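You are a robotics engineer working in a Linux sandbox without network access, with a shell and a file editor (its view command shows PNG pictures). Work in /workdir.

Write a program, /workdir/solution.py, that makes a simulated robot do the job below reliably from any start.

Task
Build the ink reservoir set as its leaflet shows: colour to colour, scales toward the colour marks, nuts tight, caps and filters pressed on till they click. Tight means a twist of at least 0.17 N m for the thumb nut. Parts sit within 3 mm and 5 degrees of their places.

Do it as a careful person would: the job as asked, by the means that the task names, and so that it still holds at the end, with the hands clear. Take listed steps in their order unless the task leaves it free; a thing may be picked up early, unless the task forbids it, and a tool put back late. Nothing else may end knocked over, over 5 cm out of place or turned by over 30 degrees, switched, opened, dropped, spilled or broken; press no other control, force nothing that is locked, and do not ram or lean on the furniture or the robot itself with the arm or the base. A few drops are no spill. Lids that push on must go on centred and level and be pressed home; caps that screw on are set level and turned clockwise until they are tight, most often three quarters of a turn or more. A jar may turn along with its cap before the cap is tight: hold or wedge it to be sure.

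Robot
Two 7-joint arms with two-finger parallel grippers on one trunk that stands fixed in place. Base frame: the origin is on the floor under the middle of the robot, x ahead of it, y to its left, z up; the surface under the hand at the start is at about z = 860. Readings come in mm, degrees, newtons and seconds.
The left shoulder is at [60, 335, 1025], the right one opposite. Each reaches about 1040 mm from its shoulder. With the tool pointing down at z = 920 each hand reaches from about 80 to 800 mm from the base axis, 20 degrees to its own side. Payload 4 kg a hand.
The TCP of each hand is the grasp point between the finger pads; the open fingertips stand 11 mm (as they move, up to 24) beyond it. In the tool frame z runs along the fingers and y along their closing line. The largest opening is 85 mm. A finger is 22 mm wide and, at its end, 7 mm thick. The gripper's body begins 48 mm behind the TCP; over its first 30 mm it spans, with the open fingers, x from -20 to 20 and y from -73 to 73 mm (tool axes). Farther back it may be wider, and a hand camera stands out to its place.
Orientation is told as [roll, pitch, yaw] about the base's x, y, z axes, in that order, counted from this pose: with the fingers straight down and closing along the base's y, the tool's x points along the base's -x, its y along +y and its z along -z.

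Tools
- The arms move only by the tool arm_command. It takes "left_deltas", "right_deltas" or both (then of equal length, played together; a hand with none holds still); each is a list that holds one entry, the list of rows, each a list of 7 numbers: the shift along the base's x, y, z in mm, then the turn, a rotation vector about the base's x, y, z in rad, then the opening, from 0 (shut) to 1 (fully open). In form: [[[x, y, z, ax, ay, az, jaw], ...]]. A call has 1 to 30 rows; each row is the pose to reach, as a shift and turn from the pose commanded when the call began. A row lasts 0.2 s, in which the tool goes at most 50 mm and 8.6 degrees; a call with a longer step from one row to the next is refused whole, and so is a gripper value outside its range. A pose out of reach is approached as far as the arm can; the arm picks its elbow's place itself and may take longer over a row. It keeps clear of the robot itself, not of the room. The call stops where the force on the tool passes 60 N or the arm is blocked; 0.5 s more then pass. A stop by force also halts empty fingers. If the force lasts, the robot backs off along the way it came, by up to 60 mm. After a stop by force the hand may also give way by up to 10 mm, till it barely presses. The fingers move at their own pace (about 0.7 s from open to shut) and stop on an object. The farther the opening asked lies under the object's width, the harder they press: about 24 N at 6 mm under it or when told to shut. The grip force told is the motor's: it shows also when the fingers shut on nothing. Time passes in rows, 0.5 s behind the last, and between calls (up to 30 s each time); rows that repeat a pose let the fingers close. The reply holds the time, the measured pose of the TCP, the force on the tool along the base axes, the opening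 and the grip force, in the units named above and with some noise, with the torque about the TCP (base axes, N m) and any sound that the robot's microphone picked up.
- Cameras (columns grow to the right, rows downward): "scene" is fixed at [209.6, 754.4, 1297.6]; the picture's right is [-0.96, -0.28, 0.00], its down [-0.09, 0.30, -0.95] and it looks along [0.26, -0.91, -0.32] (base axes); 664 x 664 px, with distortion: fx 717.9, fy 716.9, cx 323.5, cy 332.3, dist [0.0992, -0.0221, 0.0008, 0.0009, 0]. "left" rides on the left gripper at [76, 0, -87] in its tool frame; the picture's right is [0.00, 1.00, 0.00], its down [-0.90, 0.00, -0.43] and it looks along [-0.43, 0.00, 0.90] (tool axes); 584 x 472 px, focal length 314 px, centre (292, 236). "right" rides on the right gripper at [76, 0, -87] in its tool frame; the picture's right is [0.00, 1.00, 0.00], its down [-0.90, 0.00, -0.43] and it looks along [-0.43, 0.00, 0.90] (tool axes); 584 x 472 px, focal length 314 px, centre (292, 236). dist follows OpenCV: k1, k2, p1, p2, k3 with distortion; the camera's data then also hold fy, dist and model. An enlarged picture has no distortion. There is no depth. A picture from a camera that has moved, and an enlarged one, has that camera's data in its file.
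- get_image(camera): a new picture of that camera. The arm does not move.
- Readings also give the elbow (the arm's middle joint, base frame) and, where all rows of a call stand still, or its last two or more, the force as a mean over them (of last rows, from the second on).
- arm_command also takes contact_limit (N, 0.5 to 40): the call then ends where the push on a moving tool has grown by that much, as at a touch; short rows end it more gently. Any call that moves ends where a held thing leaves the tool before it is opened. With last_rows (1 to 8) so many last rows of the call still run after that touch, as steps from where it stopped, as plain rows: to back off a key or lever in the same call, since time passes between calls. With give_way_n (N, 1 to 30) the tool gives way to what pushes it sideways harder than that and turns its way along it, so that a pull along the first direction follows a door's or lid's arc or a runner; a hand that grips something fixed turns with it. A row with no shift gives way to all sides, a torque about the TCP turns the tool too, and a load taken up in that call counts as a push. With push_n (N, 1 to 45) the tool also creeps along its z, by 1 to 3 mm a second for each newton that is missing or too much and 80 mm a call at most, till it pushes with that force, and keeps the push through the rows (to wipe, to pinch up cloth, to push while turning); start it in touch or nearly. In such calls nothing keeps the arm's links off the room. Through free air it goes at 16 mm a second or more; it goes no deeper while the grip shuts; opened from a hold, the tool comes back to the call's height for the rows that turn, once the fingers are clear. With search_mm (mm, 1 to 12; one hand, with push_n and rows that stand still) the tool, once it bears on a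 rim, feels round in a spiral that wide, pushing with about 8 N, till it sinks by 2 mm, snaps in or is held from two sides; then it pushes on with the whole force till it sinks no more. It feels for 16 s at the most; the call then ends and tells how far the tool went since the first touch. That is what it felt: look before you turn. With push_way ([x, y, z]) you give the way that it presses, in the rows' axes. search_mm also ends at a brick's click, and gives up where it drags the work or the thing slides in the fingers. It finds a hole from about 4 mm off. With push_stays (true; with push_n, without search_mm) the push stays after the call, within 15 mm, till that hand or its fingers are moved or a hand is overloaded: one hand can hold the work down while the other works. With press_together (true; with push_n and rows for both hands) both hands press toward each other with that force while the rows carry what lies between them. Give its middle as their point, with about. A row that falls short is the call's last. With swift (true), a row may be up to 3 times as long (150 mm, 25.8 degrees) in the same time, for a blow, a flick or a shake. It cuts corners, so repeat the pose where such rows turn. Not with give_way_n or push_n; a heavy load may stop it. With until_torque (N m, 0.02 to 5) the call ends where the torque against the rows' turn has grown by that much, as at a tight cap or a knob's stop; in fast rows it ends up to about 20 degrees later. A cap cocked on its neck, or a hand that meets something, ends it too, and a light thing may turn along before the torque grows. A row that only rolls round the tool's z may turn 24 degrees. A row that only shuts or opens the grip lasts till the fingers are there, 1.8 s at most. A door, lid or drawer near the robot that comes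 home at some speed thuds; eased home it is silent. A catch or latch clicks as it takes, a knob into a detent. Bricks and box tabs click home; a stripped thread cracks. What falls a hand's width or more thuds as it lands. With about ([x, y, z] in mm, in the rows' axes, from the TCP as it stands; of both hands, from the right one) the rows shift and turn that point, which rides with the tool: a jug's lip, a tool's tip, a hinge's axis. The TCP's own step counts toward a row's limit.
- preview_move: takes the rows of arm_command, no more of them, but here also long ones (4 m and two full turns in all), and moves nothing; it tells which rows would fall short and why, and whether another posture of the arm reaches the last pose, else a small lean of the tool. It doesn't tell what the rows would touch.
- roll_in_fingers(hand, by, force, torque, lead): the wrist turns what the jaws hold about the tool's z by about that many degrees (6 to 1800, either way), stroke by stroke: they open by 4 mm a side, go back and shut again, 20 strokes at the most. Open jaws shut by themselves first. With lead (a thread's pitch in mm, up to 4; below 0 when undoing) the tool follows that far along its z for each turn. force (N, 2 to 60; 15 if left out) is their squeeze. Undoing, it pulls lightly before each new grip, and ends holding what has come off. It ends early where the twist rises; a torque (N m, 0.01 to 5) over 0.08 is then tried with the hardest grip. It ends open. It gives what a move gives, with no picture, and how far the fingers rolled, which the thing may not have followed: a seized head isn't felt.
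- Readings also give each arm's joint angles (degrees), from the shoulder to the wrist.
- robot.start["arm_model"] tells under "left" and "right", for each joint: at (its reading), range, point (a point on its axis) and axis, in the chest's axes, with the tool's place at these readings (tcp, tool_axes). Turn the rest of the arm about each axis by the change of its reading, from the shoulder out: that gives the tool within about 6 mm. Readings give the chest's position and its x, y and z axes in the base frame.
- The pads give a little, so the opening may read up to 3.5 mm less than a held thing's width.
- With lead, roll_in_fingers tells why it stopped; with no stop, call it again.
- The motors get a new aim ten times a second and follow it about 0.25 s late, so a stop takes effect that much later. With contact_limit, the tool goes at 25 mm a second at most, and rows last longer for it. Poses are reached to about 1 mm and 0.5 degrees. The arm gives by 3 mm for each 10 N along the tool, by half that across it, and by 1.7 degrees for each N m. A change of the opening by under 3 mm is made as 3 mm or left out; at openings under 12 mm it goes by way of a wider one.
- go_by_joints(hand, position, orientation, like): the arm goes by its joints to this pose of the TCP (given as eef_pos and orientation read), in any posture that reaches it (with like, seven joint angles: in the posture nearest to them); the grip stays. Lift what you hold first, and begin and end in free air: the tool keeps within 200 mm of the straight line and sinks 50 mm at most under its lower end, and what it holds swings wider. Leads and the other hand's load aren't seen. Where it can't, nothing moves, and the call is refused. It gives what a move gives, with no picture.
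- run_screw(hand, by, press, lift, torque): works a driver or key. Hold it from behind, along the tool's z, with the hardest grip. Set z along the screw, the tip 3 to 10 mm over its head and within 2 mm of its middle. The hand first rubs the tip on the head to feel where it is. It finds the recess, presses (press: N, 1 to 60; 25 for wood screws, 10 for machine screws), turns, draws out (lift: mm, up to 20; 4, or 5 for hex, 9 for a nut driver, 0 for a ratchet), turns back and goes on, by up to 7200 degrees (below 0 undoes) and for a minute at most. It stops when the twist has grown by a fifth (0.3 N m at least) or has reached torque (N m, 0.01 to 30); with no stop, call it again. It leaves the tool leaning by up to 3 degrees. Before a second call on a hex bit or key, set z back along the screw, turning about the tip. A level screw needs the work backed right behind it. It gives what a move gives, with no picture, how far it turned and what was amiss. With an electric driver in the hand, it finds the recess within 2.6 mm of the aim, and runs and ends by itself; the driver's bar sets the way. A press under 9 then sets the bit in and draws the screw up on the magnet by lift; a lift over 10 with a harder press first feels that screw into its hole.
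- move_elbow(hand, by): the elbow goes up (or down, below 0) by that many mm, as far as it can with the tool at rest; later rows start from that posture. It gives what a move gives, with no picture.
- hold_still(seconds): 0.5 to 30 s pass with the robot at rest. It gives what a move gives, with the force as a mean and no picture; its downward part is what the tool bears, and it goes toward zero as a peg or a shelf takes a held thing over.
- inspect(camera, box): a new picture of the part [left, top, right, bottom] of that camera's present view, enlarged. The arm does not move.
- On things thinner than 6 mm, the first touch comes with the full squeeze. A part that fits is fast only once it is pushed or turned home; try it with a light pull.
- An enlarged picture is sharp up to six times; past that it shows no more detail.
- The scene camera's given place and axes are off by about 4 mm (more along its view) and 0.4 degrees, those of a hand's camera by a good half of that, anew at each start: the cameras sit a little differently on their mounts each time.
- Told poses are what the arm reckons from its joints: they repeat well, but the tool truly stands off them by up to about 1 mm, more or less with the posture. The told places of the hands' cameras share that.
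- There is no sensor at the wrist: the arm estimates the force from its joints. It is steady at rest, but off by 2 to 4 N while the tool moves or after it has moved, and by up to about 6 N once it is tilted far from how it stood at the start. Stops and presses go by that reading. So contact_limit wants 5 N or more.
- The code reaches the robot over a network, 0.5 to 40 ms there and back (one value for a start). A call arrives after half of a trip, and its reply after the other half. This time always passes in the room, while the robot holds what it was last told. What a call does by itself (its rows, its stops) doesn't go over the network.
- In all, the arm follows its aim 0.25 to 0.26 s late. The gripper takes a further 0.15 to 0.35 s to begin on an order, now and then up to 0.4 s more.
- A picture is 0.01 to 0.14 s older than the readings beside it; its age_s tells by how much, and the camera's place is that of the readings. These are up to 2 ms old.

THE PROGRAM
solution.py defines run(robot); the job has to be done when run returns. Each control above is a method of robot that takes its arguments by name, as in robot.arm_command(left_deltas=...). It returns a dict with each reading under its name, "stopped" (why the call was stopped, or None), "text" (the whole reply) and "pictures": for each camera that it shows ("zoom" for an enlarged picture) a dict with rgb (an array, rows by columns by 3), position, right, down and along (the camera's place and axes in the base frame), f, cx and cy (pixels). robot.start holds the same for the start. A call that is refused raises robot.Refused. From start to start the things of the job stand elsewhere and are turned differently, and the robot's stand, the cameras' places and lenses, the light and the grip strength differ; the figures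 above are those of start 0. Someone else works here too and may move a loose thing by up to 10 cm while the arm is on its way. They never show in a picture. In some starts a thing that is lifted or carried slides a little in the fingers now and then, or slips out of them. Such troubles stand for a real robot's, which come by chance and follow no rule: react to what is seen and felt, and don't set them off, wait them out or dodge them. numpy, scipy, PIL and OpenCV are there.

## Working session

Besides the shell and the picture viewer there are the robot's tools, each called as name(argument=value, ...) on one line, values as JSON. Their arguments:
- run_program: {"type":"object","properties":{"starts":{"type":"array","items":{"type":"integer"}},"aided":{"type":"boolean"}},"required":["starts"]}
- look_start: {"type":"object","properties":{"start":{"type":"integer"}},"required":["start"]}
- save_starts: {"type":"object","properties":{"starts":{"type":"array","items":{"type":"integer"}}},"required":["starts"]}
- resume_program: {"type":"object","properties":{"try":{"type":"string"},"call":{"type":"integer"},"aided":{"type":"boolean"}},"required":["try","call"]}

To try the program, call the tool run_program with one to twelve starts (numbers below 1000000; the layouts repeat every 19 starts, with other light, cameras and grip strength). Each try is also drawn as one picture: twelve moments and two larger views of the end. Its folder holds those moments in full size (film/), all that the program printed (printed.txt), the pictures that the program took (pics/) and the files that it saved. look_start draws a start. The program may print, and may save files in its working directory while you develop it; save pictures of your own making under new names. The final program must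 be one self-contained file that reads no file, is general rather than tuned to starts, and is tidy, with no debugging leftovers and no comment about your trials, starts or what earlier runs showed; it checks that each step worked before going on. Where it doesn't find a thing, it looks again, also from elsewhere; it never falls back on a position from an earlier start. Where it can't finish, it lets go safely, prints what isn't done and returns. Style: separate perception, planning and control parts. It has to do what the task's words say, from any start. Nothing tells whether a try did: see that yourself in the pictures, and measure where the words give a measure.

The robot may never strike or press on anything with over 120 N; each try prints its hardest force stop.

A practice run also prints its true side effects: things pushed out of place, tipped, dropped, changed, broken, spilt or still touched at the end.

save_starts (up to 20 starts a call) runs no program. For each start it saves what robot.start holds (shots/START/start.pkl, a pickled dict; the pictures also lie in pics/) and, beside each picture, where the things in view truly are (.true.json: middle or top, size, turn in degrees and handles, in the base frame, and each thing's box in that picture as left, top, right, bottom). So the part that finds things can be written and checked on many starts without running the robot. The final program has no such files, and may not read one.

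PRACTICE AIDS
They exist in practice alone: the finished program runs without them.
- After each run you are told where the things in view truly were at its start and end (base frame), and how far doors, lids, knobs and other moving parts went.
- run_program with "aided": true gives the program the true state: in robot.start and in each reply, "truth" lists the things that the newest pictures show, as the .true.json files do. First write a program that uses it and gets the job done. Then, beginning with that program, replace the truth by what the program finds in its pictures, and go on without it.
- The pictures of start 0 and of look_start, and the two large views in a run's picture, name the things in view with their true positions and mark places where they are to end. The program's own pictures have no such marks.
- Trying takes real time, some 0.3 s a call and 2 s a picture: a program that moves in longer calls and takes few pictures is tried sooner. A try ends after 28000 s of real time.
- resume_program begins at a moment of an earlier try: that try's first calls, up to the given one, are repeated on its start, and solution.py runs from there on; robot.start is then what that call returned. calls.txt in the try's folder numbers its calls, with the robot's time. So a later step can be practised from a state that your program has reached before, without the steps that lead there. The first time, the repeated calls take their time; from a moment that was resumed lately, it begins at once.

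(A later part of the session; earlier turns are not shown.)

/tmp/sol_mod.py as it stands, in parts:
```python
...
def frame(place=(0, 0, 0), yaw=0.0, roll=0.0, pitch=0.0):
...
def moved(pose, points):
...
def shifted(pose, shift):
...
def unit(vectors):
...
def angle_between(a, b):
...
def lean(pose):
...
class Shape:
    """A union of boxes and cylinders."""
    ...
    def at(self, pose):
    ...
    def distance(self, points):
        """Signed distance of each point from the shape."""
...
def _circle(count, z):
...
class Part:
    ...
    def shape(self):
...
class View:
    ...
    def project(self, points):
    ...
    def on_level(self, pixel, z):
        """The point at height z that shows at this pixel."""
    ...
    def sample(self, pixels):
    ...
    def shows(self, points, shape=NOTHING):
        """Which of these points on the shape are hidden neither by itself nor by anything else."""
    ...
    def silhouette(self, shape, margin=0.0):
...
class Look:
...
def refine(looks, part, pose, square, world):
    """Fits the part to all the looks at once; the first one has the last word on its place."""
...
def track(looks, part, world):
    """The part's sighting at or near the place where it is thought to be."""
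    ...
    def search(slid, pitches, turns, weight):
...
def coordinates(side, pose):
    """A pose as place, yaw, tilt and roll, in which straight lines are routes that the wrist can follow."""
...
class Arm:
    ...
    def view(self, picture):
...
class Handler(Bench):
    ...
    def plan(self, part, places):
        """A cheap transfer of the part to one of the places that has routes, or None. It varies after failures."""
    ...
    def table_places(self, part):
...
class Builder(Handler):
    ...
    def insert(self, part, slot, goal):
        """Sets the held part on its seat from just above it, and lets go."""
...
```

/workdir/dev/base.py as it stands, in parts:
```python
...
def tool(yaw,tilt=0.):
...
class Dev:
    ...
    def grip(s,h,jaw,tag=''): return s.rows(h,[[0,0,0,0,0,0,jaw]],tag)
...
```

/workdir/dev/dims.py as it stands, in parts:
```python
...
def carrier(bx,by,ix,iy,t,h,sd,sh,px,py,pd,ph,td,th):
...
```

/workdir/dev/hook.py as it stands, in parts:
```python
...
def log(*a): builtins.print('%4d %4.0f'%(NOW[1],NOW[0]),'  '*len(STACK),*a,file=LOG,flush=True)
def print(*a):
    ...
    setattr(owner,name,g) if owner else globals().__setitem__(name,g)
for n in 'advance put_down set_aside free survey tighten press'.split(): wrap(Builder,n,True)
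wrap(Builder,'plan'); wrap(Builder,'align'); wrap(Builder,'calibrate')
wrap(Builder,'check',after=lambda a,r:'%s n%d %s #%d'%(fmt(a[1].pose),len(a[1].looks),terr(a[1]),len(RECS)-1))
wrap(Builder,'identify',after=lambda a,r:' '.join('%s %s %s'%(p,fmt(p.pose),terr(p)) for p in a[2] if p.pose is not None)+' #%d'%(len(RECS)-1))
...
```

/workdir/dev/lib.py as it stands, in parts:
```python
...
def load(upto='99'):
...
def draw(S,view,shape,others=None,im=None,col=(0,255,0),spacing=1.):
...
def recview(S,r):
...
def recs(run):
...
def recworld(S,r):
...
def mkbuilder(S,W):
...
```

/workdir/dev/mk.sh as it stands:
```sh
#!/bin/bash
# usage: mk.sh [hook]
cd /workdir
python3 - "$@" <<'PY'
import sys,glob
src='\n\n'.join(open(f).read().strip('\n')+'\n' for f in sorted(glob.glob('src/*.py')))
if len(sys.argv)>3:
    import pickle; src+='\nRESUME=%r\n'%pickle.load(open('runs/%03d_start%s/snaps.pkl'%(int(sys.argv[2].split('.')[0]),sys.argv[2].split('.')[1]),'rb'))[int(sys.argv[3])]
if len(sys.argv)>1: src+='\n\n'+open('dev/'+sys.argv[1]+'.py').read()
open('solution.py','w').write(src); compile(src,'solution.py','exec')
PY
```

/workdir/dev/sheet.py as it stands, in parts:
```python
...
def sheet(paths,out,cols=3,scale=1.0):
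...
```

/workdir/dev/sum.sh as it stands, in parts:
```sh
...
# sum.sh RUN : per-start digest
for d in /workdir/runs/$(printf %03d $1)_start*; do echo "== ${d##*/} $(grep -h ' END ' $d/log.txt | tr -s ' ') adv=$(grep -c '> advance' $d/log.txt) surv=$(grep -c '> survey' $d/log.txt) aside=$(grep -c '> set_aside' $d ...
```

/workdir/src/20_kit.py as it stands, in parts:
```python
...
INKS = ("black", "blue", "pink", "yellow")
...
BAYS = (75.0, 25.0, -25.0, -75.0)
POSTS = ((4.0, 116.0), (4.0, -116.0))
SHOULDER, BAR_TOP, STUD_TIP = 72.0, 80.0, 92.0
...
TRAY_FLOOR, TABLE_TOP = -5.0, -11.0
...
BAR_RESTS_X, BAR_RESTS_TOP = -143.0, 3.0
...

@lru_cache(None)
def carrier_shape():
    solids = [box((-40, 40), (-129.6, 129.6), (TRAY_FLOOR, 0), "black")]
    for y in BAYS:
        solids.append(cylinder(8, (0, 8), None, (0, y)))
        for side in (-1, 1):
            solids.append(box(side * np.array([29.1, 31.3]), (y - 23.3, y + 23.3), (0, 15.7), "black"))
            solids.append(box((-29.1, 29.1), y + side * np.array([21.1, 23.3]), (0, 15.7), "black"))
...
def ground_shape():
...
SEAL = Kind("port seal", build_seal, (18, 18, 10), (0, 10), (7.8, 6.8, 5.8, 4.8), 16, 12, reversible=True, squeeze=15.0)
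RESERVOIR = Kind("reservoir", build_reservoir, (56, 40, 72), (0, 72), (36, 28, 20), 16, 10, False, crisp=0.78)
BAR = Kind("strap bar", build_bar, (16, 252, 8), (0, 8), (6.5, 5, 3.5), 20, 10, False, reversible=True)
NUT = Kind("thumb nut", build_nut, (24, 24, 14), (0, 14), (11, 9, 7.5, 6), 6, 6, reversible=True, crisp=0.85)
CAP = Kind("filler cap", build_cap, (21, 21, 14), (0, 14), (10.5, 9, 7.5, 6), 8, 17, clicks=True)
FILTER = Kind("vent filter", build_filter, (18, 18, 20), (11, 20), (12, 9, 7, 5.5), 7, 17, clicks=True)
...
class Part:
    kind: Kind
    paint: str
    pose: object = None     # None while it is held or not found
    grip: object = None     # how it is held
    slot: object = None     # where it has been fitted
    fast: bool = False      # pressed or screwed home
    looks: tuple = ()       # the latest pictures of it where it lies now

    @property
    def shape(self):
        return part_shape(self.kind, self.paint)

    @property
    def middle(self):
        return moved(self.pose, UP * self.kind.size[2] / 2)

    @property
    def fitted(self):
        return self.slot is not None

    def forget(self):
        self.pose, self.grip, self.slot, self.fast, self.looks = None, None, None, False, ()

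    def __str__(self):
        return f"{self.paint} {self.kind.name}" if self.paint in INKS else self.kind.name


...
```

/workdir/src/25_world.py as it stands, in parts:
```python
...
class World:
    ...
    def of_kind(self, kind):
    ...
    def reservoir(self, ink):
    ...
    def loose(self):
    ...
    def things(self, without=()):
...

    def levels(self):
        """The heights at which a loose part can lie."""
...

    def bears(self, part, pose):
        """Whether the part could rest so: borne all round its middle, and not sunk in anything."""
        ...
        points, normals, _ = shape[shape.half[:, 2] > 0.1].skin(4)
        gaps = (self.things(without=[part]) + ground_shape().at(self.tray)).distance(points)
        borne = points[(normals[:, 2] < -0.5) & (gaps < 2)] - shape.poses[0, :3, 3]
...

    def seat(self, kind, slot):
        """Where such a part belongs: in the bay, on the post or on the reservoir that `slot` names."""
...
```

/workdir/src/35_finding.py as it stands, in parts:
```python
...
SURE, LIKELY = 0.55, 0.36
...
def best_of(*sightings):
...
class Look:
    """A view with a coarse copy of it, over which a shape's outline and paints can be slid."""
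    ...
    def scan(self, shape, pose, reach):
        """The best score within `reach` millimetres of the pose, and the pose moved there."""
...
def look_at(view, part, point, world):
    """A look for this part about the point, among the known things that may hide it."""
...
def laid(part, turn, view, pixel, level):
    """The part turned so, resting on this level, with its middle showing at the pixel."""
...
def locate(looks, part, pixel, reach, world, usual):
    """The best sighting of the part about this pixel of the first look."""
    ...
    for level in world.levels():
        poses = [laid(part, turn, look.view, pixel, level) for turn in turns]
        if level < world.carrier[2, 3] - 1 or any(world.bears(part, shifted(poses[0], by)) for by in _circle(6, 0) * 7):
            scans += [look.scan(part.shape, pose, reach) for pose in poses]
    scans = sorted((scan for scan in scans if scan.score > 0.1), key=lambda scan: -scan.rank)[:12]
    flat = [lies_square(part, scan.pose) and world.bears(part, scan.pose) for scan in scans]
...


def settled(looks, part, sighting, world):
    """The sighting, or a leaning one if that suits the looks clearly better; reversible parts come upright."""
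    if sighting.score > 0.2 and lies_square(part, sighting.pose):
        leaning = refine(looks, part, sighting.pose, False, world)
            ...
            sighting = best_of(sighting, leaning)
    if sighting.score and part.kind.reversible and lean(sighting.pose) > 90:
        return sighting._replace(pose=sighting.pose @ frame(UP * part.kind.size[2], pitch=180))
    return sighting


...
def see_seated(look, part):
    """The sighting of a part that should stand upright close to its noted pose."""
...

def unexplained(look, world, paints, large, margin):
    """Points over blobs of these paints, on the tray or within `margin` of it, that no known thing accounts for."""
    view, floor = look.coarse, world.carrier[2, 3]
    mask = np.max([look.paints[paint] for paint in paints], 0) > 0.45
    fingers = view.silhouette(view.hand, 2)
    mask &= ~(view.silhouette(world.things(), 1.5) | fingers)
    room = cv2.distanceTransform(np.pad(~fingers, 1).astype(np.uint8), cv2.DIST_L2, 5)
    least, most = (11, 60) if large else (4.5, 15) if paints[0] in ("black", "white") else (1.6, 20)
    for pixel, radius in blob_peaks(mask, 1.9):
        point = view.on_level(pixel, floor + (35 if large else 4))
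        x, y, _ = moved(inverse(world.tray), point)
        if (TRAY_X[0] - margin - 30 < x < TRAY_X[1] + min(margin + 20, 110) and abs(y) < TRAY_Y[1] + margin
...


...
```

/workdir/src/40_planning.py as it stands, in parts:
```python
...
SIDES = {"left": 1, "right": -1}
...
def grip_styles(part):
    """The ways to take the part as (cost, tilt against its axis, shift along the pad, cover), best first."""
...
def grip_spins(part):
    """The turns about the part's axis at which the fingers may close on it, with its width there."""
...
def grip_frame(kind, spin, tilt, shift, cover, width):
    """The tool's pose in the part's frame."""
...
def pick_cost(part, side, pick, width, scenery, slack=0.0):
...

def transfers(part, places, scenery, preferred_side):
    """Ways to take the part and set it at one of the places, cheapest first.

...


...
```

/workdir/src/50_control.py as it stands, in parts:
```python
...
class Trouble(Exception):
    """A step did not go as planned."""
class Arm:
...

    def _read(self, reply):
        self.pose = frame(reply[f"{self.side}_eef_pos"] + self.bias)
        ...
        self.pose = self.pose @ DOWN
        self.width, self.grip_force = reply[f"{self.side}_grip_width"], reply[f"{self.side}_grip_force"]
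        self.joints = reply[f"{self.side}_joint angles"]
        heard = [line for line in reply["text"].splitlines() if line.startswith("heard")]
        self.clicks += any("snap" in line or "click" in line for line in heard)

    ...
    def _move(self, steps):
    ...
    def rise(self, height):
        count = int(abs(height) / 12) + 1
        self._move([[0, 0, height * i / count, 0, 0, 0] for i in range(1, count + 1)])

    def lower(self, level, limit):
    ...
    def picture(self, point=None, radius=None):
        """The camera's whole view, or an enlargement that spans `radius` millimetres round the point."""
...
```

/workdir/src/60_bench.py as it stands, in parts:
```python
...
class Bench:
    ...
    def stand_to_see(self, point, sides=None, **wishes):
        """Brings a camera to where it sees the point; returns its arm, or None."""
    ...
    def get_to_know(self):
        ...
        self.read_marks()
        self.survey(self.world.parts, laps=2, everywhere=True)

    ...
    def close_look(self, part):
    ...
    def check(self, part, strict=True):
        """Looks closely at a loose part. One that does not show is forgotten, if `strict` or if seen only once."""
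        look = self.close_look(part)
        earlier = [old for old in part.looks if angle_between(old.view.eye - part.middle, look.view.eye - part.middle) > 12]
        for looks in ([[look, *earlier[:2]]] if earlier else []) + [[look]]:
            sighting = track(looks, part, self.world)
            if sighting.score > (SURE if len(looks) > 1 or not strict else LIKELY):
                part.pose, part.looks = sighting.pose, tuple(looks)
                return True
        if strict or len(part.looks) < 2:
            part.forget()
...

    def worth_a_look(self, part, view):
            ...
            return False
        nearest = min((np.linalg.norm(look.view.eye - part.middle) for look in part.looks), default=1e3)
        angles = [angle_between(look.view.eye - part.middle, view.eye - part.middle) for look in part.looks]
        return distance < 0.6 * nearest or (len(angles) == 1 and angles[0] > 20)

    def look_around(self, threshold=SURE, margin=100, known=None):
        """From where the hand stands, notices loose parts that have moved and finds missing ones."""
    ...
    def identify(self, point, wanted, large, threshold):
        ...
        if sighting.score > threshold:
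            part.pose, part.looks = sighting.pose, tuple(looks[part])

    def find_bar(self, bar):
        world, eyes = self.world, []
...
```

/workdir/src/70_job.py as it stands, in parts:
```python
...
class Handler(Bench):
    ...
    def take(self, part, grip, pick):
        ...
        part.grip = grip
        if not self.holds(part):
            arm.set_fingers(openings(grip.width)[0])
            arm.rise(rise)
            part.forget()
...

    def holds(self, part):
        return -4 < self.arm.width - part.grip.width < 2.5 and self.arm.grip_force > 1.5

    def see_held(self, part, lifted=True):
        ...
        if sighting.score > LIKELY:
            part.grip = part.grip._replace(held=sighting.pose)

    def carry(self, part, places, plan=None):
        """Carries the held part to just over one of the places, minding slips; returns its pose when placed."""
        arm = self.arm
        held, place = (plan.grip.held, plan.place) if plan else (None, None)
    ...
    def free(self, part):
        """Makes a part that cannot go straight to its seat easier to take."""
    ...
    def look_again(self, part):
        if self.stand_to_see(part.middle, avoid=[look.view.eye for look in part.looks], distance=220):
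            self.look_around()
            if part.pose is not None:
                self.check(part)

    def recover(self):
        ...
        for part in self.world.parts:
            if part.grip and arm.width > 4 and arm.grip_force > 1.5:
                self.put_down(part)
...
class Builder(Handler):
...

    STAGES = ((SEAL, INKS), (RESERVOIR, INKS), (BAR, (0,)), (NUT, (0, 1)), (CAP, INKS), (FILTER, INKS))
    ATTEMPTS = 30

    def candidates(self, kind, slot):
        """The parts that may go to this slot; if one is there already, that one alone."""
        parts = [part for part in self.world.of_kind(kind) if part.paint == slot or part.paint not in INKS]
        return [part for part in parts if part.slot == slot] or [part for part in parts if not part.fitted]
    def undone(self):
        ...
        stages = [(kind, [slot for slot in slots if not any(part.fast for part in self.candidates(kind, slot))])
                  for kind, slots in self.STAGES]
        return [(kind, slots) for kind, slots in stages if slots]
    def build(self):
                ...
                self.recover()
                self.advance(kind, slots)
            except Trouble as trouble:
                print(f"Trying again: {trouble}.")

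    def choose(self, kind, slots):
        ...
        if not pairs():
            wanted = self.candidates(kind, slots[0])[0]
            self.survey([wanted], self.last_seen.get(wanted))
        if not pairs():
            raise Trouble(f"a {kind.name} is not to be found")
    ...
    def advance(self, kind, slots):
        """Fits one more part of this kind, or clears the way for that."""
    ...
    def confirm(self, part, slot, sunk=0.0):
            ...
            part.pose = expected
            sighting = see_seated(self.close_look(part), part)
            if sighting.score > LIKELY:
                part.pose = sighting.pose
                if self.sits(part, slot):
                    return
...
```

```bash
cd /workdir; python3 - <<'E'
import glob,re,collections,numpy as np
for fn in('see_seated','fit_held'):
  D=collections.defaultdict(list)
  for f in glob.glob('runs/02[345]_start*/log.txt'):
    for l in open(f):
        m=re.search(fn+r' (.*?) -> S([0-9.]+)',l)
        if m: D[(('black ' if 'black' in m[1] else '')+m[1].split()[-1],'BAD' in l)].append(float(m[2]))
  for k in sorted(D): print(fn,k,len(D[k]),np.sort(D[k])[:7].tolist(),np.median(D[k]).round(2))
E
```

```text
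see_seated ('bar', False) 9 [0.56, 0.67, 0.77, 0.8, 0.8, 0.82, 0.82] 0.8
see_seated ('black cap', False) 8 [0.71, 0.72, 0.74, 0.79, 0.8, 0.82, 0.83] 0.8
see_seated ('black filter', False) 4 [0.76, 0.79, 0.81, 0.81] 0.8
see_seated ('black filter', True) 3 [0.22, 0.28, 0.36] 0.28
see_seated ('black reservoir', False) 9 [0.66, 0.69, 0.72, 0.75, 0.75, 0.78, 0.79] 0.75
see_seated ('cap', False) 25 [0.6, 0.62, 0.66, 0.66, 0.67, 0.68, 0.7] 0.77
see_seated ('filter', False) 18 [0.59, 0.61, 0.63, 0.65, 0.73, 0.74, 0.74] 0.77
see_seated ('nut', False) 54 [0.46, 0.5, 0.53, 0.53, 0.53, 0.54, 0.54] 0.74
see_seated ('nut', True) 3 [0.03, 0.04, 0.12] 0.04
see_seated ('reservoir', False) 27 [0.66, 0.76, 0.78, 0.79, 0.79, 0.79, 0.8] 0.82
see_seated ('seal', False) 42 [0.4, 0.75, 0.83, 0.87, 0.87, 0.88, 0.88] 0.92
see_seated ('seal', True) 1 [0.44] 0.44
fit_held ('bar', False) 36 [0.37, 0.38, 0.54, 0.56, 0.56, 0.56, 0.56] 0.64
fit_held ('bar', True) 1 [0.75] 0.75
fit_held ('black cap', False) 186 [0.37, 0.4, 0.43, 0.46, 0.5, 0.54, 0.57] 0.82
fit_held ('black filter', False) 15 [0.54, 0.55, 0.62, 0.66, 0.68, 0.68, 0.7] 0.7
fit_held ('black reservoir', False) 37 [0.43, 0.47, 0.51, 0.53, 0.53, 0.53, 0.55] 0.64
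fit_held ('cap', False) 98 [0.4, 0.41, 0.44, 0.45, 0.45, 0.47, 0.47] 0.75
fit_held ('filter', False) 76 [0.43, 0.44, 0.44, 0.44, 0.45, 0.47, 0.47] 0.63
fit_held ('filter', True) 1 [0.77] 0.77
fit_held ('nut', False) 78 [0.44, 0.45, 0.48, 0.48, 0.48, 0.49, 0.5] 0.6
fit_held ('nut', True) 5 [0.53, 0.53, 0.53, 0.53, 0.6] 0.53
fit_held ('reservoir', False) 125 [0.45, 0.52, 0.52, 0.52, 0.52, 0.53, 0.53] 0.75
fit_held ('seal', False) 182 [0.0, 0.0, 0.0, 0.31, 0.31, 0.36, 0.39] 0.8
```

```bash
cd /workdir; cat > dev/t_hollow.py <<'E'
import sys; sys.path.insert(0,'/workdir/dev')
from lib import *
import re
S=load(); np.set_printoptions(precision=2,suppress=True)
def hollowness(view, top):
    rings=[top+S._circle(32,0)*r for r in (7.3,9.2)]
    seen=view.shows(rings[0])&view.shows(rings[1])
    if seen.mean()<.5: return None
    inner,rim=(view.sample(view.project(r[seen])).sum(-1)+15 for r in rings)
    d=np.log(rim/inner)
    return np.percentile(d,[25,50,75]),np.percentile(np.abs(d),[50,70])
rows=[]
for d in sorted(glob.glob('/workdir/runs/02[45]_start*')):
    run='%d.%s'%(int(d[-12:].split('_')[0][-3:] if 0 else d.split('/')[-1][:3]),d.split('start')[1])
    try: L=recs(run)
    except Exception: continue
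    for l in open(d+'/log.txt'):
        m=re.search(r'(\w+) filler cap (?:-> True )?\[([-0-9., ]+)\]\^0\.[0-9] .*tilt(\d+) #(\d+)',l)
        if m and ('check' in l or 'identify' in l) and 'BAD' not in l:
            p=np.array(eval(m[2])); p[2]=(860 if p[2]<863 or 872<p[2]<876 else 866)+13.8
            h=hollowness(recview(S,L[int(m[4])]),p)
            if h: rows.append((int(m[3]),h[1][1],run,m[4],m[1],h[0],h[1]))
up=sorted([r for r in rows if r[0]<90],key=lambda r:-r[1]); print(len(up))
for r in up[:10]: print(r[2:])
print()
for r in sorted([r for r in rows if r[0]>90],key=lambda r:r[1])[:10]: print(r[2:])
E
python3 dev/t_hollow.py
```

```text
197
('24.2', '268', 'black', array([0.02, 0.15, 0.3 ]), array([0.18, 0.29]))
('24.0', '199', 'black', array([-0.35, -0.12, -0.04]), array([0.12, 0.29]))
('25.4', '162', 'black', array([-0.25, -0.09,  0.01]), array([0.1 , 0.22]))
('25.4', '179', 'yellow', array([0.04, 0.12, 0.21]), array([0.13, 0.21]))
('24.1', '255', 'black', array([-0.15, -0.07,  0.03]), array([0.1 , 0.18]))
('25.18', '189', 'black', array([0.01, 0.07, 0.16]), array([0.1 , 0.18]))
('25.4', '170', 'blue', array([-0.16, -0.04,  0.08]), array([0.11, 0.16]))
('25.13', '181', 'black', array([-0.1 , -0.03,  0.01]), array([0.07, 0.16]))
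('24.2', '261', 'yellow', array([0.  , 0.07, 0.16]), array([0.08, 0.15]))
('25.13', '199', 'yellow', array([-0.18, -0.05,  0.01]), array([0.05, 0.14]))

('25.17', '345', 'black', array([0.19, 0.41, 0.53]), array([0.41, 0.52]))
('25.17', '399', 'black', array([0.21, 0.46, 0.72]), array([0.46, 0.66]))
('25.17', '467', 'black', array([0.36, 0.52, 0.72]), array([0.52, 0.7 ]))
('25.17', '273', 'black', array([0.54, 0.67, 0.79]), array([0.67, 0.78]))
('25.17', '290', 'black', array([0.66, 0.9 , 1.02]), array([0.9 , 0.97]))
('25.17', '431', 'black', array([0.75, 0.97, 1.06]), array([0.97, 1.03]))
('25.17', '414', 'black', array([0.79, 0.95, 1.1 ]), array([0.95, 1.06]))
('25.17', '361', 'black', array([0.9 , 1.01, 1.1 ]), array([1.01, 1.09]))
('25.17', '367', 'black', array([0.76, 0.98, 1.2 ]), array([0.98, 1.13]))
('25.17', '312', 'black', array([0.74, 0.99, 1.24]), array([0.99, 1.14]))
```

```bash
cd /workdir; cp -r src /tmp/src_025; python3 - <<'E'
import re
def sub(f,a,b,n=1):
    s=open('src/'+f).read(); assert s.count(a)>=1,(f,a); assert n==0 or s.count(a)==n,(f,a,s.count(a)); open('src/'+f,'w').write(s.replace(a,b))
# kit
sub('20_kit.py','''

@lru_cache(None)
def part_shape''','''
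STAGES = ((SEAL, INKS), (RESERVOIR, INKS), (BAR, (0,)), (NUT, (0, 1)), (CAP, INKS), (FILTER, INKS))


@lru_cache(None)
def part_shape''')
sub('20_kit.py','looks: tuple = ()       # the latest','views: tuple = ()       # the latest')
sub('20_kit.py','self.fast, self.looks =','self.fast, self.views =')
sub('20_kit.py','''@lru_cache(None)
def fixture_shape''','''@lru_cache(None)
def marks_shape():
    return Shape.of([box((-32.5, -31), (y - 20, y + 20), (0, 15.7)) for y in BAYS])


@lru_cache(None)
def fixture_shape''')
# world
sub('25_world.py','''    def levels(self):''','''    def finished(self):
        """The bench as it will be when the set is built."""
        world = World(self.carrier)
        world.tray, world.bays = self.tray, self.bays
        for kind, slots in STAGES:
            for part, slot in zip(world.of_kind(kind), slots):
                part.pose = world.seat(kind, slot)
        return world

    def solids(self, without=()):
        return self.things(without) + ground_shape().at(self.tray)

    def has_surface(self, point, without=()):
        """Whether there is something to lie on close to this point, at its height."""
        solids, spots = self.solids(without), point + _circle(6, 0) * 8
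        return ((solids.distance(spots - 1.5 * UP) < 0) & (solids.distance(spots + 3 * UP) > 0)).any()

    def levels(self):''')
sub('25_world.py','''gaps = (self.things(without=[part]) + ground_shape().at(self.tray)).distance(points)''','''gaps = self.solids(without=[part]).distance(points)''')
# finding
sub('35_finding.py','''        poses = [laid(part, turn, look.view, pixel, level) for turn in turns]
        if level < world.carrier[2, 3] - 1 or any(world.bears(part, shifted(poses[0], by)) for by in _circle(6, 0) * 7):
            scans += [look.scan(part.shape, pose, reach) for pose in poses]
''','''        half = part.kind.size[2] / 2
        foot = look.view.on_level(pixel, level + half) - UP * half
        if level < world.carrier[2, 3] - 1 or world.has_surface(foot, without=[part]):
            scans += [look.scan(part.shape, laid(part, turn, look.view, pixel, level), reach) for turn in turns]
''')
sub('35_finding.py','''def settled(looks, part, sighting, world):
    """The sighting, or a leaning one if that suits the looks clearly better; reversible parts come upright."""
''','''def hollow_on_top(looks, pose):
    """Whether the looks show a cap's hollow at the end where this pose has its top."""
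    votes = 0.0
    for look, (z, outward) in product(looks, ((0, -1), (CAP.size[2], 1))):
        view = look.view
        rings = [moved(pose, _circle(32, 0) * radius + UP * z) for radius in (7.3, 9.2)]
        seen = view.shows(rings[0]) & view.shows(rings[1])
        if seen.mean() > 0.5 and outward * unit(view.eye - rings[0][0]) @ pose[:3, 2] > 0.4:
            inner, rim = (view.sample(view.project(ring[seen])).sum(-1) + 15 for ring in rings)
            votes += outward * np.clip(np.percentile(np.log(rim / inner), 75) - 0.4, -0.3, 0.3)
    return votes > 0


def settled(looks, part, sighting, world):
    """The sighting, or a leaning one if that suits the looks clearly better, with the part's top at the right end."""
''')
sub('35_finding.py','''    if sighting.score and part.kind.reversible and lean(sighting.pose) > 90:
''','''    if sighting.score and (hollow_on_top(looks, sighting.pose) if part.kind is CAP else
                           part.kind.reversible and lean(sighting.pose) > 90):
''')
sub('35_finding.py','''def unexplained(look, world, paints, large, margin):
    """Points over blobs of these paints, on the tray or within `margin` of it, that no known thing accounts for."""
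    view, floor = look.coarse, world.carrier[2, 3]
    mask = np.max([look.paints[paint] for paint in paints], 0) > 0.45
    fingers = view.silhouette(view.hand, 2)
    mask &= ~(view.silhouette(world.things(), 1.5) | fingers)
''','''def over_first_hit(view, pixel, solids, floor):
    """The point on this pixel's ray that lies a little higher than where it first meets the solids."""
    ray = np.array([view.on_level(pixel, floor + z) for z in np.arange(104, TABLE_TOP - 4, -2)])
    inside = np.flatnonzero(solids.distance(ray) < 0)
    return ray[max(inside.min(initial=len(ray) - 1) - 4, 0)]


def unexplained(look, world, paints, large, margin):
    """Points over blobs of these paints, on the tray or within `margin` of it, that no known thing accounts for."""
    view, floor, known, solids = look.coarse, world.carrier[2, 3], world.things(), world.solids()
    colourless = paints[0] in ("black", "white")
    if not colourless:
        known = known[np.isin(known.paints, paints)] + marks_shape().at(world.carrier)
    fingers = view.silhouette(view.hand, 2)
    mask = (np.max([look.paints[paint] for paint in paints], 0) > 0.45) & ~(view.silhouette(known, 1.5) | fingers)
''')
sub('35_finding.py','''(4.5, 15) if paints[0] in ("black", "white") else''','''(4.5, 15) if colourless else''')
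sub('35_finding.py','''        point = view.on_level(pixel, floor + (35 if large else 4))
''','''        point = view.on_level(pixel, floor + 35) if large else over_first_hit(view, pixel, solids, floor)
''')
# planning
sub('40_planning.py','''def transfers(part''','''def is_handy(part, scenery):
    """Whether there is an easy grip on the part."""
    styles = [style for style in grip_styles(part) if style[0] < 5]
    for (style_cost, *style), side, (spin, width) in product(styles, SIDES, grip_spins(part)):
        cost = pick_cost(part, side, part.pose @ grip_frame(part.kind, spin, *style, width), width, scenery)
        if cost is not None and style_cost + cost < 9:
            return True
    return False


def transfers(part''')
# control
sub('50_control.py','''        count = int(abs(height) / 12) + 1
        self._move([[0, 0, height * i / count, 0, 0, 0] for i in range(1, count + 1)])
''','''        """Goes straight up, in more than one call if a push has left the arm's aim well under the tool."""
        level = self.pose[2, 3] + height
        for _ in range(4):
            left = level - self.pose[2, 3]
            if left > 1.5:
                count = int(left / 12) + 1
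                self._move([[0, 0, left * i / count, 0, 0, 0] for i in range(1, count + 1)])
''')
sub('50_control.py','''    def _read(self, reply):''','''    @property
    def gripping(self):
        """Whether something keeps the fingers from the opening asked."""
        return self.width > self.opening + 0.6

    def _read(self, reply):''')
sub('50_control.py','''        self.width, self.grip_force = reply[f"{self.side}_grip_width"], reply[f"{self.side}_grip_force"]
        self.joints = reply[f"{self.side}_joint angles"]
''','''        self.width, self.joints = reply[f"{self.side}_grip_width"], reply[f"{self.side}_joint angles"]
''')
# bench
sub('60_bench.py','''        earlier = [old for old in part.looks if angle_between(old.view.eye - part.middle, look.view.eye - part.middle) > 12]
''','''        earlier = [Look(view, part.middle, look.grain) for view in part.views
                   if angle_between(view.eye - part.middle, look.view.eye - part.middle) > 12]
''')
sub('60_bench.py','part.pose, part.looks = sighting.pose, tuple(looks)\n','part.pose, part.views = sighting.pose, tuple(look.view for look in looks)\n')
sub('60_bench.py','if strict or len(part.looks) < 2:','if strict or len(part.views) < 2:')
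sub('60_bench.py','''min((np.linalg.norm(look.view.eye - part.middle) for look in part.looks), default=1e3)''','''min((np.linalg.norm(old.eye - part.middle) for old in part.views), default=1e3)''')
sub('60_bench.py','''[angle_between(look.view.eye - part.middle, view.eye - part.middle) for look in part.looks]''','''[angle_between(old.eye - part.middle, view.eye - part.middle) for old in part.views]''')
sub('60_bench.py','part.pose, part.looks = sighting.pose, tuple(looks[part])','part.pose, part.views = sighting.pose, (looks[part][0].view,)')
s=open('src/60_bench.py').read(); s=s[:s.index('    def find_bar')]+'''    def search(self, part, view, points, reach, usual):
        """Tries the part's shape about each of these points; returns whether it was found."""
        looks = [look_at(view, part, np.mean(points, 0), self.world)]
        best = best_of(*(locate(looks, part, view.project(point), reach, self.world, usual) for point in points))
        if best.score > SURE:
            part.pose, part.views = settled(looks, part, best, self.world).pose, (looks[0].view,)
        return best.score > SURE

    def find_bar(self, bar):
        rests, eyes = moved(self.world.tray, (BAR_RESTS_X, 0, BAR_RESTS_TOP + 4)), []
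        around = [rests + [x, y, 0] for x, y in product((0, -50, 50, -100, 100, 150), (0, -50, 50, -100, 100))]
        for points, usual in (([rests], True), (around, True), (around, False)):
            if self.stand_to_see(rests, distance=280 if len(points) == 1 else 340, avoid=eyes):
                eyes.append(self.arm.eye)
                view = self.arm.picture(rests, 130) if len(points) == 1 else self.arm.picture()
                if self.search(bar, view, points, 32, usual):
                    return

    def comb_carrier(self, part, near):
        """Searches on the carrier and on what stands in it, where a small part's colour may not stand out."""
        world = self.world
        height = BAR_TOP if all(reservoir.fitted for reservoir in world.of_kind(RESERVOIR)) else 6
        middles = [moved(world.carrier, (0, y, height)) for y in (*BAYS, *(y for _, y in POSTS))]
        for middle in sorted(middles, key=lambda point: np.linalg.norm(point - near)):
            if self.stand_to_see(middle, distance=200):
                view = self.arm.picture(middle, 50)
                points = [middle + [x, y, 0] for x, y in product((-22, 0, 22), (-13, 13))]
                if any(self.search(part, view, points, 14, usual) for usual in (True, False)):
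                    return

    def look_over(self, points, eyes, done, threshold=SURE, margin=130):
        """Looks around at one point after another, from places not used before, until `done()`."""
        for point in points:
            used = eyes.setdefault(point.tobytes(), [])
            if not done() and self.stand_to_see(point, avoid=used):
                used.append(self.arm.eye)
                self.look_around(threshold, margin)

    def bench_points(self):
        return [moved(self.world.tray, (x, y, 0))
                for x, y in ((-120, -200), (20, -200), (-140, 0), (20, 0), (-120, 190), (20, 190))]

    def survey(self):
        """Looks over the whole bench, and once more if parts are missing."""
        eyes = {}
        self.find_bar(*self.world.of_kind(BAR))
        self.look_over(self.bench_points(), eyes, lambda: False, margin=20)
        self.look_over(self.bench_points(), eyes, lambda: all(part.kind is BAR for part in self.world.missing()))

    def seek(self, part):
        """Looks for a missing part, first where it was last seen, then everywhere and less and less choosily."""
        if part.kind is BAR:
            return self.find_bar(part)
        near, eyes = self.last_seen.get(part, self.world.carrier[:3, 3]), {}
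        missing = len([other for other in self.world.missing() if other.kind is part.kind])

        def found():
            return part.pose is not None or (part.paint not in INKS and missing > len(
                [other for other in self.world.missing() if other.kind is part.kind]))

        points = [near, near] + sorted(self.bench_points(), key=lambda point: np.linalg.norm(point - near))
        for lap, threshold in enumerate(np.linspace(SURE, LIKELY, 4)):
            self.look_over(points, eyes, found, threshold)
            if lap == 0 and not found() and part.kind is not RESERVOIR:
                self.comb_carrier(part, near)
'''
s=s.replace('self.survey(self.world.parts, laps=2, everywhere=True)','self.survey()')
s=s.replace('''        missing = len([other for other in self.world.missing() if other.kind is part.kind])

        def found():
            return part.pose is not None or (part.paint not in INKS and missing > len(
                [other for other in self.world.missing() if other.kind is part.kind]))
''','''        alike = [other for other in self.world.missing() if (other.kind, other.paint) == (part.kind, part.paint)]

        def found():
            return any(other.pose is not None for other in alike)
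''')
open('src/60_bench.py','w').write(s)
# job
sub('70_job.py','''        if not self.holds(part):
            arm.set_fingers''','''        if not (arm.gripping and self.width_suits(part)):
            arm.set_fingers''')
sub('70_job.py','''    def holds(self, part):
        return -4 < self.arm.width - part.grip.width < 2.5 and self.arm.grip_force > 1.5
''','''    def width_suits(self, part):
        return -4 < self.arm.width - part.grip.width < 2.5
''')
sub('70_job.py','''        if not self.holds(part):
            raise Trouble(f"the {part} has slipped in the fingers")
''','''        if not arm.gripping:
            raise Trouble(f"the {part} has slipped out of the fingers")
''')
sub('70_job.py','''            part.grip = part.grip._replace(held=sighting.pose)
''','''            part.grip = part.grip._replace(held=sighting.pose)
        if not self.width_suits(part):
            part.grip = part.grip._replace(width=arm.width)
            raise Trouble(f"the {part} has shifted in the fingers")
''')
sub('70_job.py','''        if self.stand_to_see(part.middle, avoid=[look.view.eye for look in part.looks], distance=220):
            self.look_around()
            if part.pose is not None:
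                self.check(part)
''','''        """Looks at a part from elsewhere, and forgets it unless two views agree on it."""
        if self.stand_to_see(part.middle, avoid=[view.eye for view in part.views], distance=220):
            if self.check(part) and len(part.views) < 2:
                part.forget()
            self.look_around()
''')
sub('70_job.py','if part.grip and arm.width > 4 and arm.grip_force > 1.5:','if part.grip and arm.gripping:')
sub('70_job.py','''    STAGES = ((SEAL, INKS), (RESERVOIR, INKS), (BAR, (0,)), (NUT, (0, 1)), (CAP, INKS), (FILTER, INKS))
''','')
sub('70_job.py','self.STAGES','STAGES')
sub('70_job.py','''                self.advance(kind, slots)
            except Trouble as trouble:
                print(f"Trying again: {trouble}.")
''','''                if not (kind is RESERVOIR and self.clear_ahead()):
                    self.advance(kind, slots)
            except Trouble as trouble:
                print(f"Trying again: {trouble}.")

    def clear_ahead(self):
        """Moves out a part that the growing set would wall in; returns whether there was one."""
        scenery = self.world.finished().scenery()
        for part in self.world.loose():
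            if part.kind is not RESERVOIR and self.attempts[part] < 3 and not is_handy(part, scenery):
                self.attempts[part] += 1
                self.free(part)
                return True
        return False
''')
sub('70_job.py','''            wanted = self.candidates(kind, slots[0])[0]
            self.survey([wanted], self.last_seen.get(wanted))
''','''            self.seek(max(self.candidates(kind, slots[0]), key=lambda part: part in self.last_seen))
''')
sub('70_job.py','''            sighting = see_seated(self.close_look(part), part)
            if sighting.score > LIKELY:
                part.pose = sighting.pose
''','''            sighting = see_seated(self.close_look(part), part)
            if sighting.score > (SURE + LIKELY) / 2:
                part.pose = sighting.pose
''')
E
grep -n "\.looks\|grip_force\|self.holds" src/*.py dev/hook.py
sed -i "s/len(a\[1\].looks)/len(a[1].views)/; s/'advance put_down set_aside free survey tighten press'/'advance put_down set_aside free survey seek comb_carrier tighten press'/" dev/hook.py
sed -i 's/> survey/> seek/' dev/sum.sh; cat dev/t_check.py | head -30
```

```text
dev/hook.py:55:wrap(Builder,'check',after=lambda a,r:'%s n%d %s #%d'%(fmt(a[1].pose),len(a[1].looks),terr(a[1]),len(RECS)-1))
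import sys,time; sys.path.insert(0,'/workdir/dev')
from lib import *
S=load('40'); rows=[]
for run in sys.argv[1:]:
    L=recs(run); seen=set()
    for i,r in enumerate(L):
        if not r['stack'] or r['stack'][-1]!='check' or not r['truth']: continue
        W=recworld(S,r); p=min((p for p in W.parts if p.pose is not None),key=lambda p:np.linalg.norm(p.middle-r['args'][0]))
        key=(str(p),tuple((r['camera'][:3,3]/6).round()))
        if key in seen: continue
        seen.add(key)
        ts=[t for t in r['truth'] if t['name']==str(p) and np.linalg.norm(t['centre']-p.middle)<10]
        if not ts: continue
        t=ts[0]; look=S.look_at(recview(S,r),p,p.middle,W); s=S.track([look],p,W)
        c=np.concatenate(p.shape.at(s.pose).corners()); e=np.abs((c.min(0)+c.max(0))/2-t['centre']).max() if s.pose is not None else -1
        rows.append((p.kind.name,p.paint=='black',s.score,e))
        if s.score<0.55 or e>3.2 or abs(S.lean(s.pose)-t['tilt'])>4:
            pl=p.shape.at(s.pose); f=S.fit_shape([look.view],p.shape,s.pose,(1,1,0,0,0,0),reaches=(1.2,.7,.5)); a=look.agreement(pl)
            print(run,i,p,'S%.2f e%.1f lean%.0f/%s sup%.2f paint%s over%.2f exposed%d d%.0f'%(s.score,e,S.lean(s.pose),t['tilt'],f.support,a is not None and '%.2f'%a.item(),look.overflow(pl),S.is_exposed(look.view,p,W),np.linalg.norm(look.view.eye-p.middle)))
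for k in sorted({r[:2] for r in rows}):
    a=np.array([r[2:] for r in rows if r[:2]==k]); print(k,len(a),np.percentile(a[:,0],[0,10,50]).round(2),np.percentile(a[:,1],[50,90]).round(1))
```

```bash
cd /workdir; cat > dev/t_new.py <<'E'
import sys,time; sys.path.insert(0,'/workdir/dev')
from lib import *
S=load(); np.set_printoptions(precision=1,suppress=True)
L=recs('25.3')
for i in (218,219,220):
    r=L[i]; W=recworld(S,r); B=mkbuilder(S,W); part=[p for p in W.parts if str(p)=='black vent filter'][0]; part.forget(); t=time.time()
    middle=S.moved(W.carrier,(0,75,80)); pts=[middle+[x,y,0] for x in(-22,0,22) for y in(-13,13)]
    ok=[B.search(part,recview(S,r),pts,14,u) for u in (True,False)]
    print(i,ok,part.pose is not None and (part.middle,S.lean(part.pose),part.pose[:3,2]),[(t['centre'],t['tilt']) for t in r['truth'] if t['name']==str(part)],round(time.time()-t))
    if part.pose is not None: pl=B.plan(part,B.table_places(part)); print(pl and (pl.cost,pl.grip.side,S.coordinates(pl.grip.side,pl.pick)))
L=recs('25.17')
for i in (89,187,202,211,240):
    r=L[i]; W=recworld(S,r); part=[p for p in W.parts if str(p)=='black filler cap'][0]
    c=[t for t in r['truth'] if t['name']==str(part)][0]['centre']; part.pose=S.frame(np.array(c)-[0,0,7])
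    s=S.track([S.look_at(recview(S,r),part,part.middle,W)],part,W); print(i,round(s.score,2),S.lean(s.pose))
for run in '24.0 24.1 24.2 25.3 25.4 25.5 25.10 25.13 25.17 25.18'.split():
    r=[r for r in recs(run) if r['call']<260 and sum(p[2] is not None for p in r['parts'])<=4][-1]; W=recworld(S,r); t=time.time(); sc=W.finished().scenery()
    print(run,W.carrier[:2,3],[(str(p),p.middle) for p in W.loose() if p.kind not in(S.RESERVOIR,S.SEAL) and not S.is_handy(p,sc)],round(time.time()-t))
E
python3 dev/t_new.py
```

```text
218 [np.False_, np.True_] (array([613.4,  42.5, 963.1]), np.float64(94.45481538816684), array([-0.7,  0.7, -0.1])) [([613.0, 42.0, 960.0], 93)] 3
(np.float64(21.094025982661332), 'right', array([607.3,  48.8, 985.8, -45.5, -39.5,  -0. ]))
219 [np.False_, np.False_] False [([613.0, 42.0, 960.0], 93)] 3
220 [np.False_, np.False_] False [([613.0, 42.0, 960.0], 93)] 3
89 0.82 180.0
187 0.66 180.0
202 0.64 180.0
211 0.65 180.0
240 0.88 180.0
24.0 [603.6 -48.9] [] 1
24.1 [602.8 -50.1] [('thumb nut', array([ 688.5, -177.2,  867.5])), ('pink filler cap', array([ 688.8, -104.3,  867. ])), ('pink vent filter', array([688.6,   1.1, 870. ]))] 6
24.2 [ 654.5 -100.2] [] 0
25.3 [604.7 -50.3] [('black filler cap', array([703.3, -22.9, 867. ]))] 2
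25.4 [603.5 -49.3] [('pink filler cap', array([ 699. , -176.5,  867. ]))] 2
25.5 [603.5 -49.8] [] 1
25.10 [603.  -49.8] [('pink vent filter', array([687.5,   1. , 870.1]))] 2
25.13 [653.9 -98.9] [('pink filler cap', array([ 735.3, -231.2,  866.9]))] 2
25.17 [603.5 -49.3] [('pink filler cap', array([687.8, -95.2, 867.1]))] 3
25.18 [605.  -48.5] [] 0
```

```bash
cd /workdir; cat > /tmp/t.py <<'E'
import sys,time; sys.path.insert(0,'/workdir/dev')
from lib import *
S=load(); np.set_printoptions(precision=2,suppress=True)
L=recs('25.3'); ims=[]
r=L[218]; W=recworld(S,r); B=mkbuilder(S,W); part=[p for p in W.parts if str(p)=='black vent filter'][0]; part.forget()
middle=S.moved(W.carrier,(0,75,80)); pts=[middle+[x,y,0] for x in(-22,0,22) for y in(-13,13)]
B.search(part,recview(S,r),pts,14,False); true=part.pose
for i in (218,219,220):
    r=L[i]; part.forget(); v=recview(S,r); looks=[S.look_at(v,part,middle,W)]
    res=[S.locate(looks,part,v.project(p),14,W,False) for p in pts]; b=S.best_of(*res)
    t=S.refine(looks,part,true,False,W)
    print(i,np.array([x.score for x in res]),'from true',round(t.score,2),W.bears(part,t.pose),looks[0].scan(part.shape,true,5).score)
    ims.append(draw(S,v,part.shape.at(b.pose),col=(0,0,255),im=draw(S,v,part.shape.at(t.pose))))
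sheet(ims,'/tmp/a.png',3,.8)
E
python3 /tmp/t.py
```

```text
218 [0.37 0.   0.4  0.67 0.   0.11] from true 0.68 False 0.7985757107074947
219 [0.   0.42 0.26 0.51 0.   0.49] from true 0.58 False 0.6313432118260138
220 [0.   0.   0.4  0.51 0.42 0.39] from true 0.57 False 0.5859063230698851
```

View /tmp/a.png

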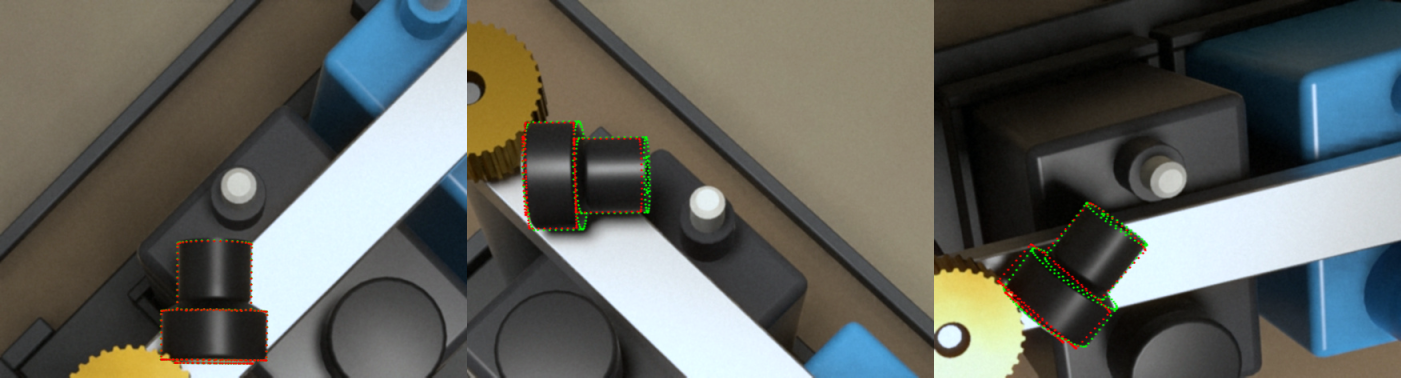

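```bash
cd /workdir; cat > dev/ed.py <<'E'
def sub(f,a,b,n=1):
    s=open('/workdir/src/'+f).read(); assert s.count(a)>=1,(f,a); assert n==0 or s.count(a)==n,(f,a,s.count(a)); open('/workdir/src/'+f,'w').write(s.replace(a,b))
E
python3 - <<'E'
import sys; sys.path.insert(0,'dev')
from ed import sub
sub('60_bench.py','def search(self, part, view, points, reach, usual):','def search(self, part, view, points, reach, usual, threshold=SURE):')
sub('60_bench.py','''        if best.score > SURE:
            part.pose, part.views = settled(looks, part, best, self.world).pose, (looks[0].view,)
        return best.score > SURE
''','''        if best.score > threshold:
            part.pose, part.views = settled(looks, part, best, self.world).pose, (looks[0].view,)
        return best.score > threshold
''')
sub('60_bench.py','def comb_carrier(self, part, near):','def comb_carrier(self, part, near, eyes, threshold):')
sub('60_bench.py','''            if self.stand_to_see(middle, distance=200):
                view = self.arm.picture(middle, 50)
''','''            used = eyes.setdefault(middle.tobytes(), [])
            if self.stand_to_see(middle, distance=200, avoid=used):
                used.append(self.arm.eye)
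                view = self.arm.picture(middle, 50)
''')
sub('60_bench.py','points, 14, usual) for','points, 14, usual, threshold) for')
sub('60_bench.py','''        for lap, threshold in enumerate(np.linspace(SURE, LIKELY, 4)):
            self.look_over(points, eyes, found, threshold)
            if lap == 0 and not found() and part.kind is not RESERVOIR:
                self.comb_carrier(part, near)
''','''        for threshold in (SURE, 0.5, 0.45, 0.4):
            self.look_over(points, eyes, found, threshold)
            if not found() and part.kind is not RESERVOIR:
                self.comb_carrier(part, near, eyes, threshold)
''')
E
dev/mk.sh hook; (while true; do echo $(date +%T) $(free -m | awk '/Mem/{print $3}') $(ps -eo rss,comm --sort=-rss | head -4 | tail -3 | tr '\n' ' '); sleep 60; done > /tmp/mem.txt 2>&1 &) ; sleep 1
```

```text
(no output)
```

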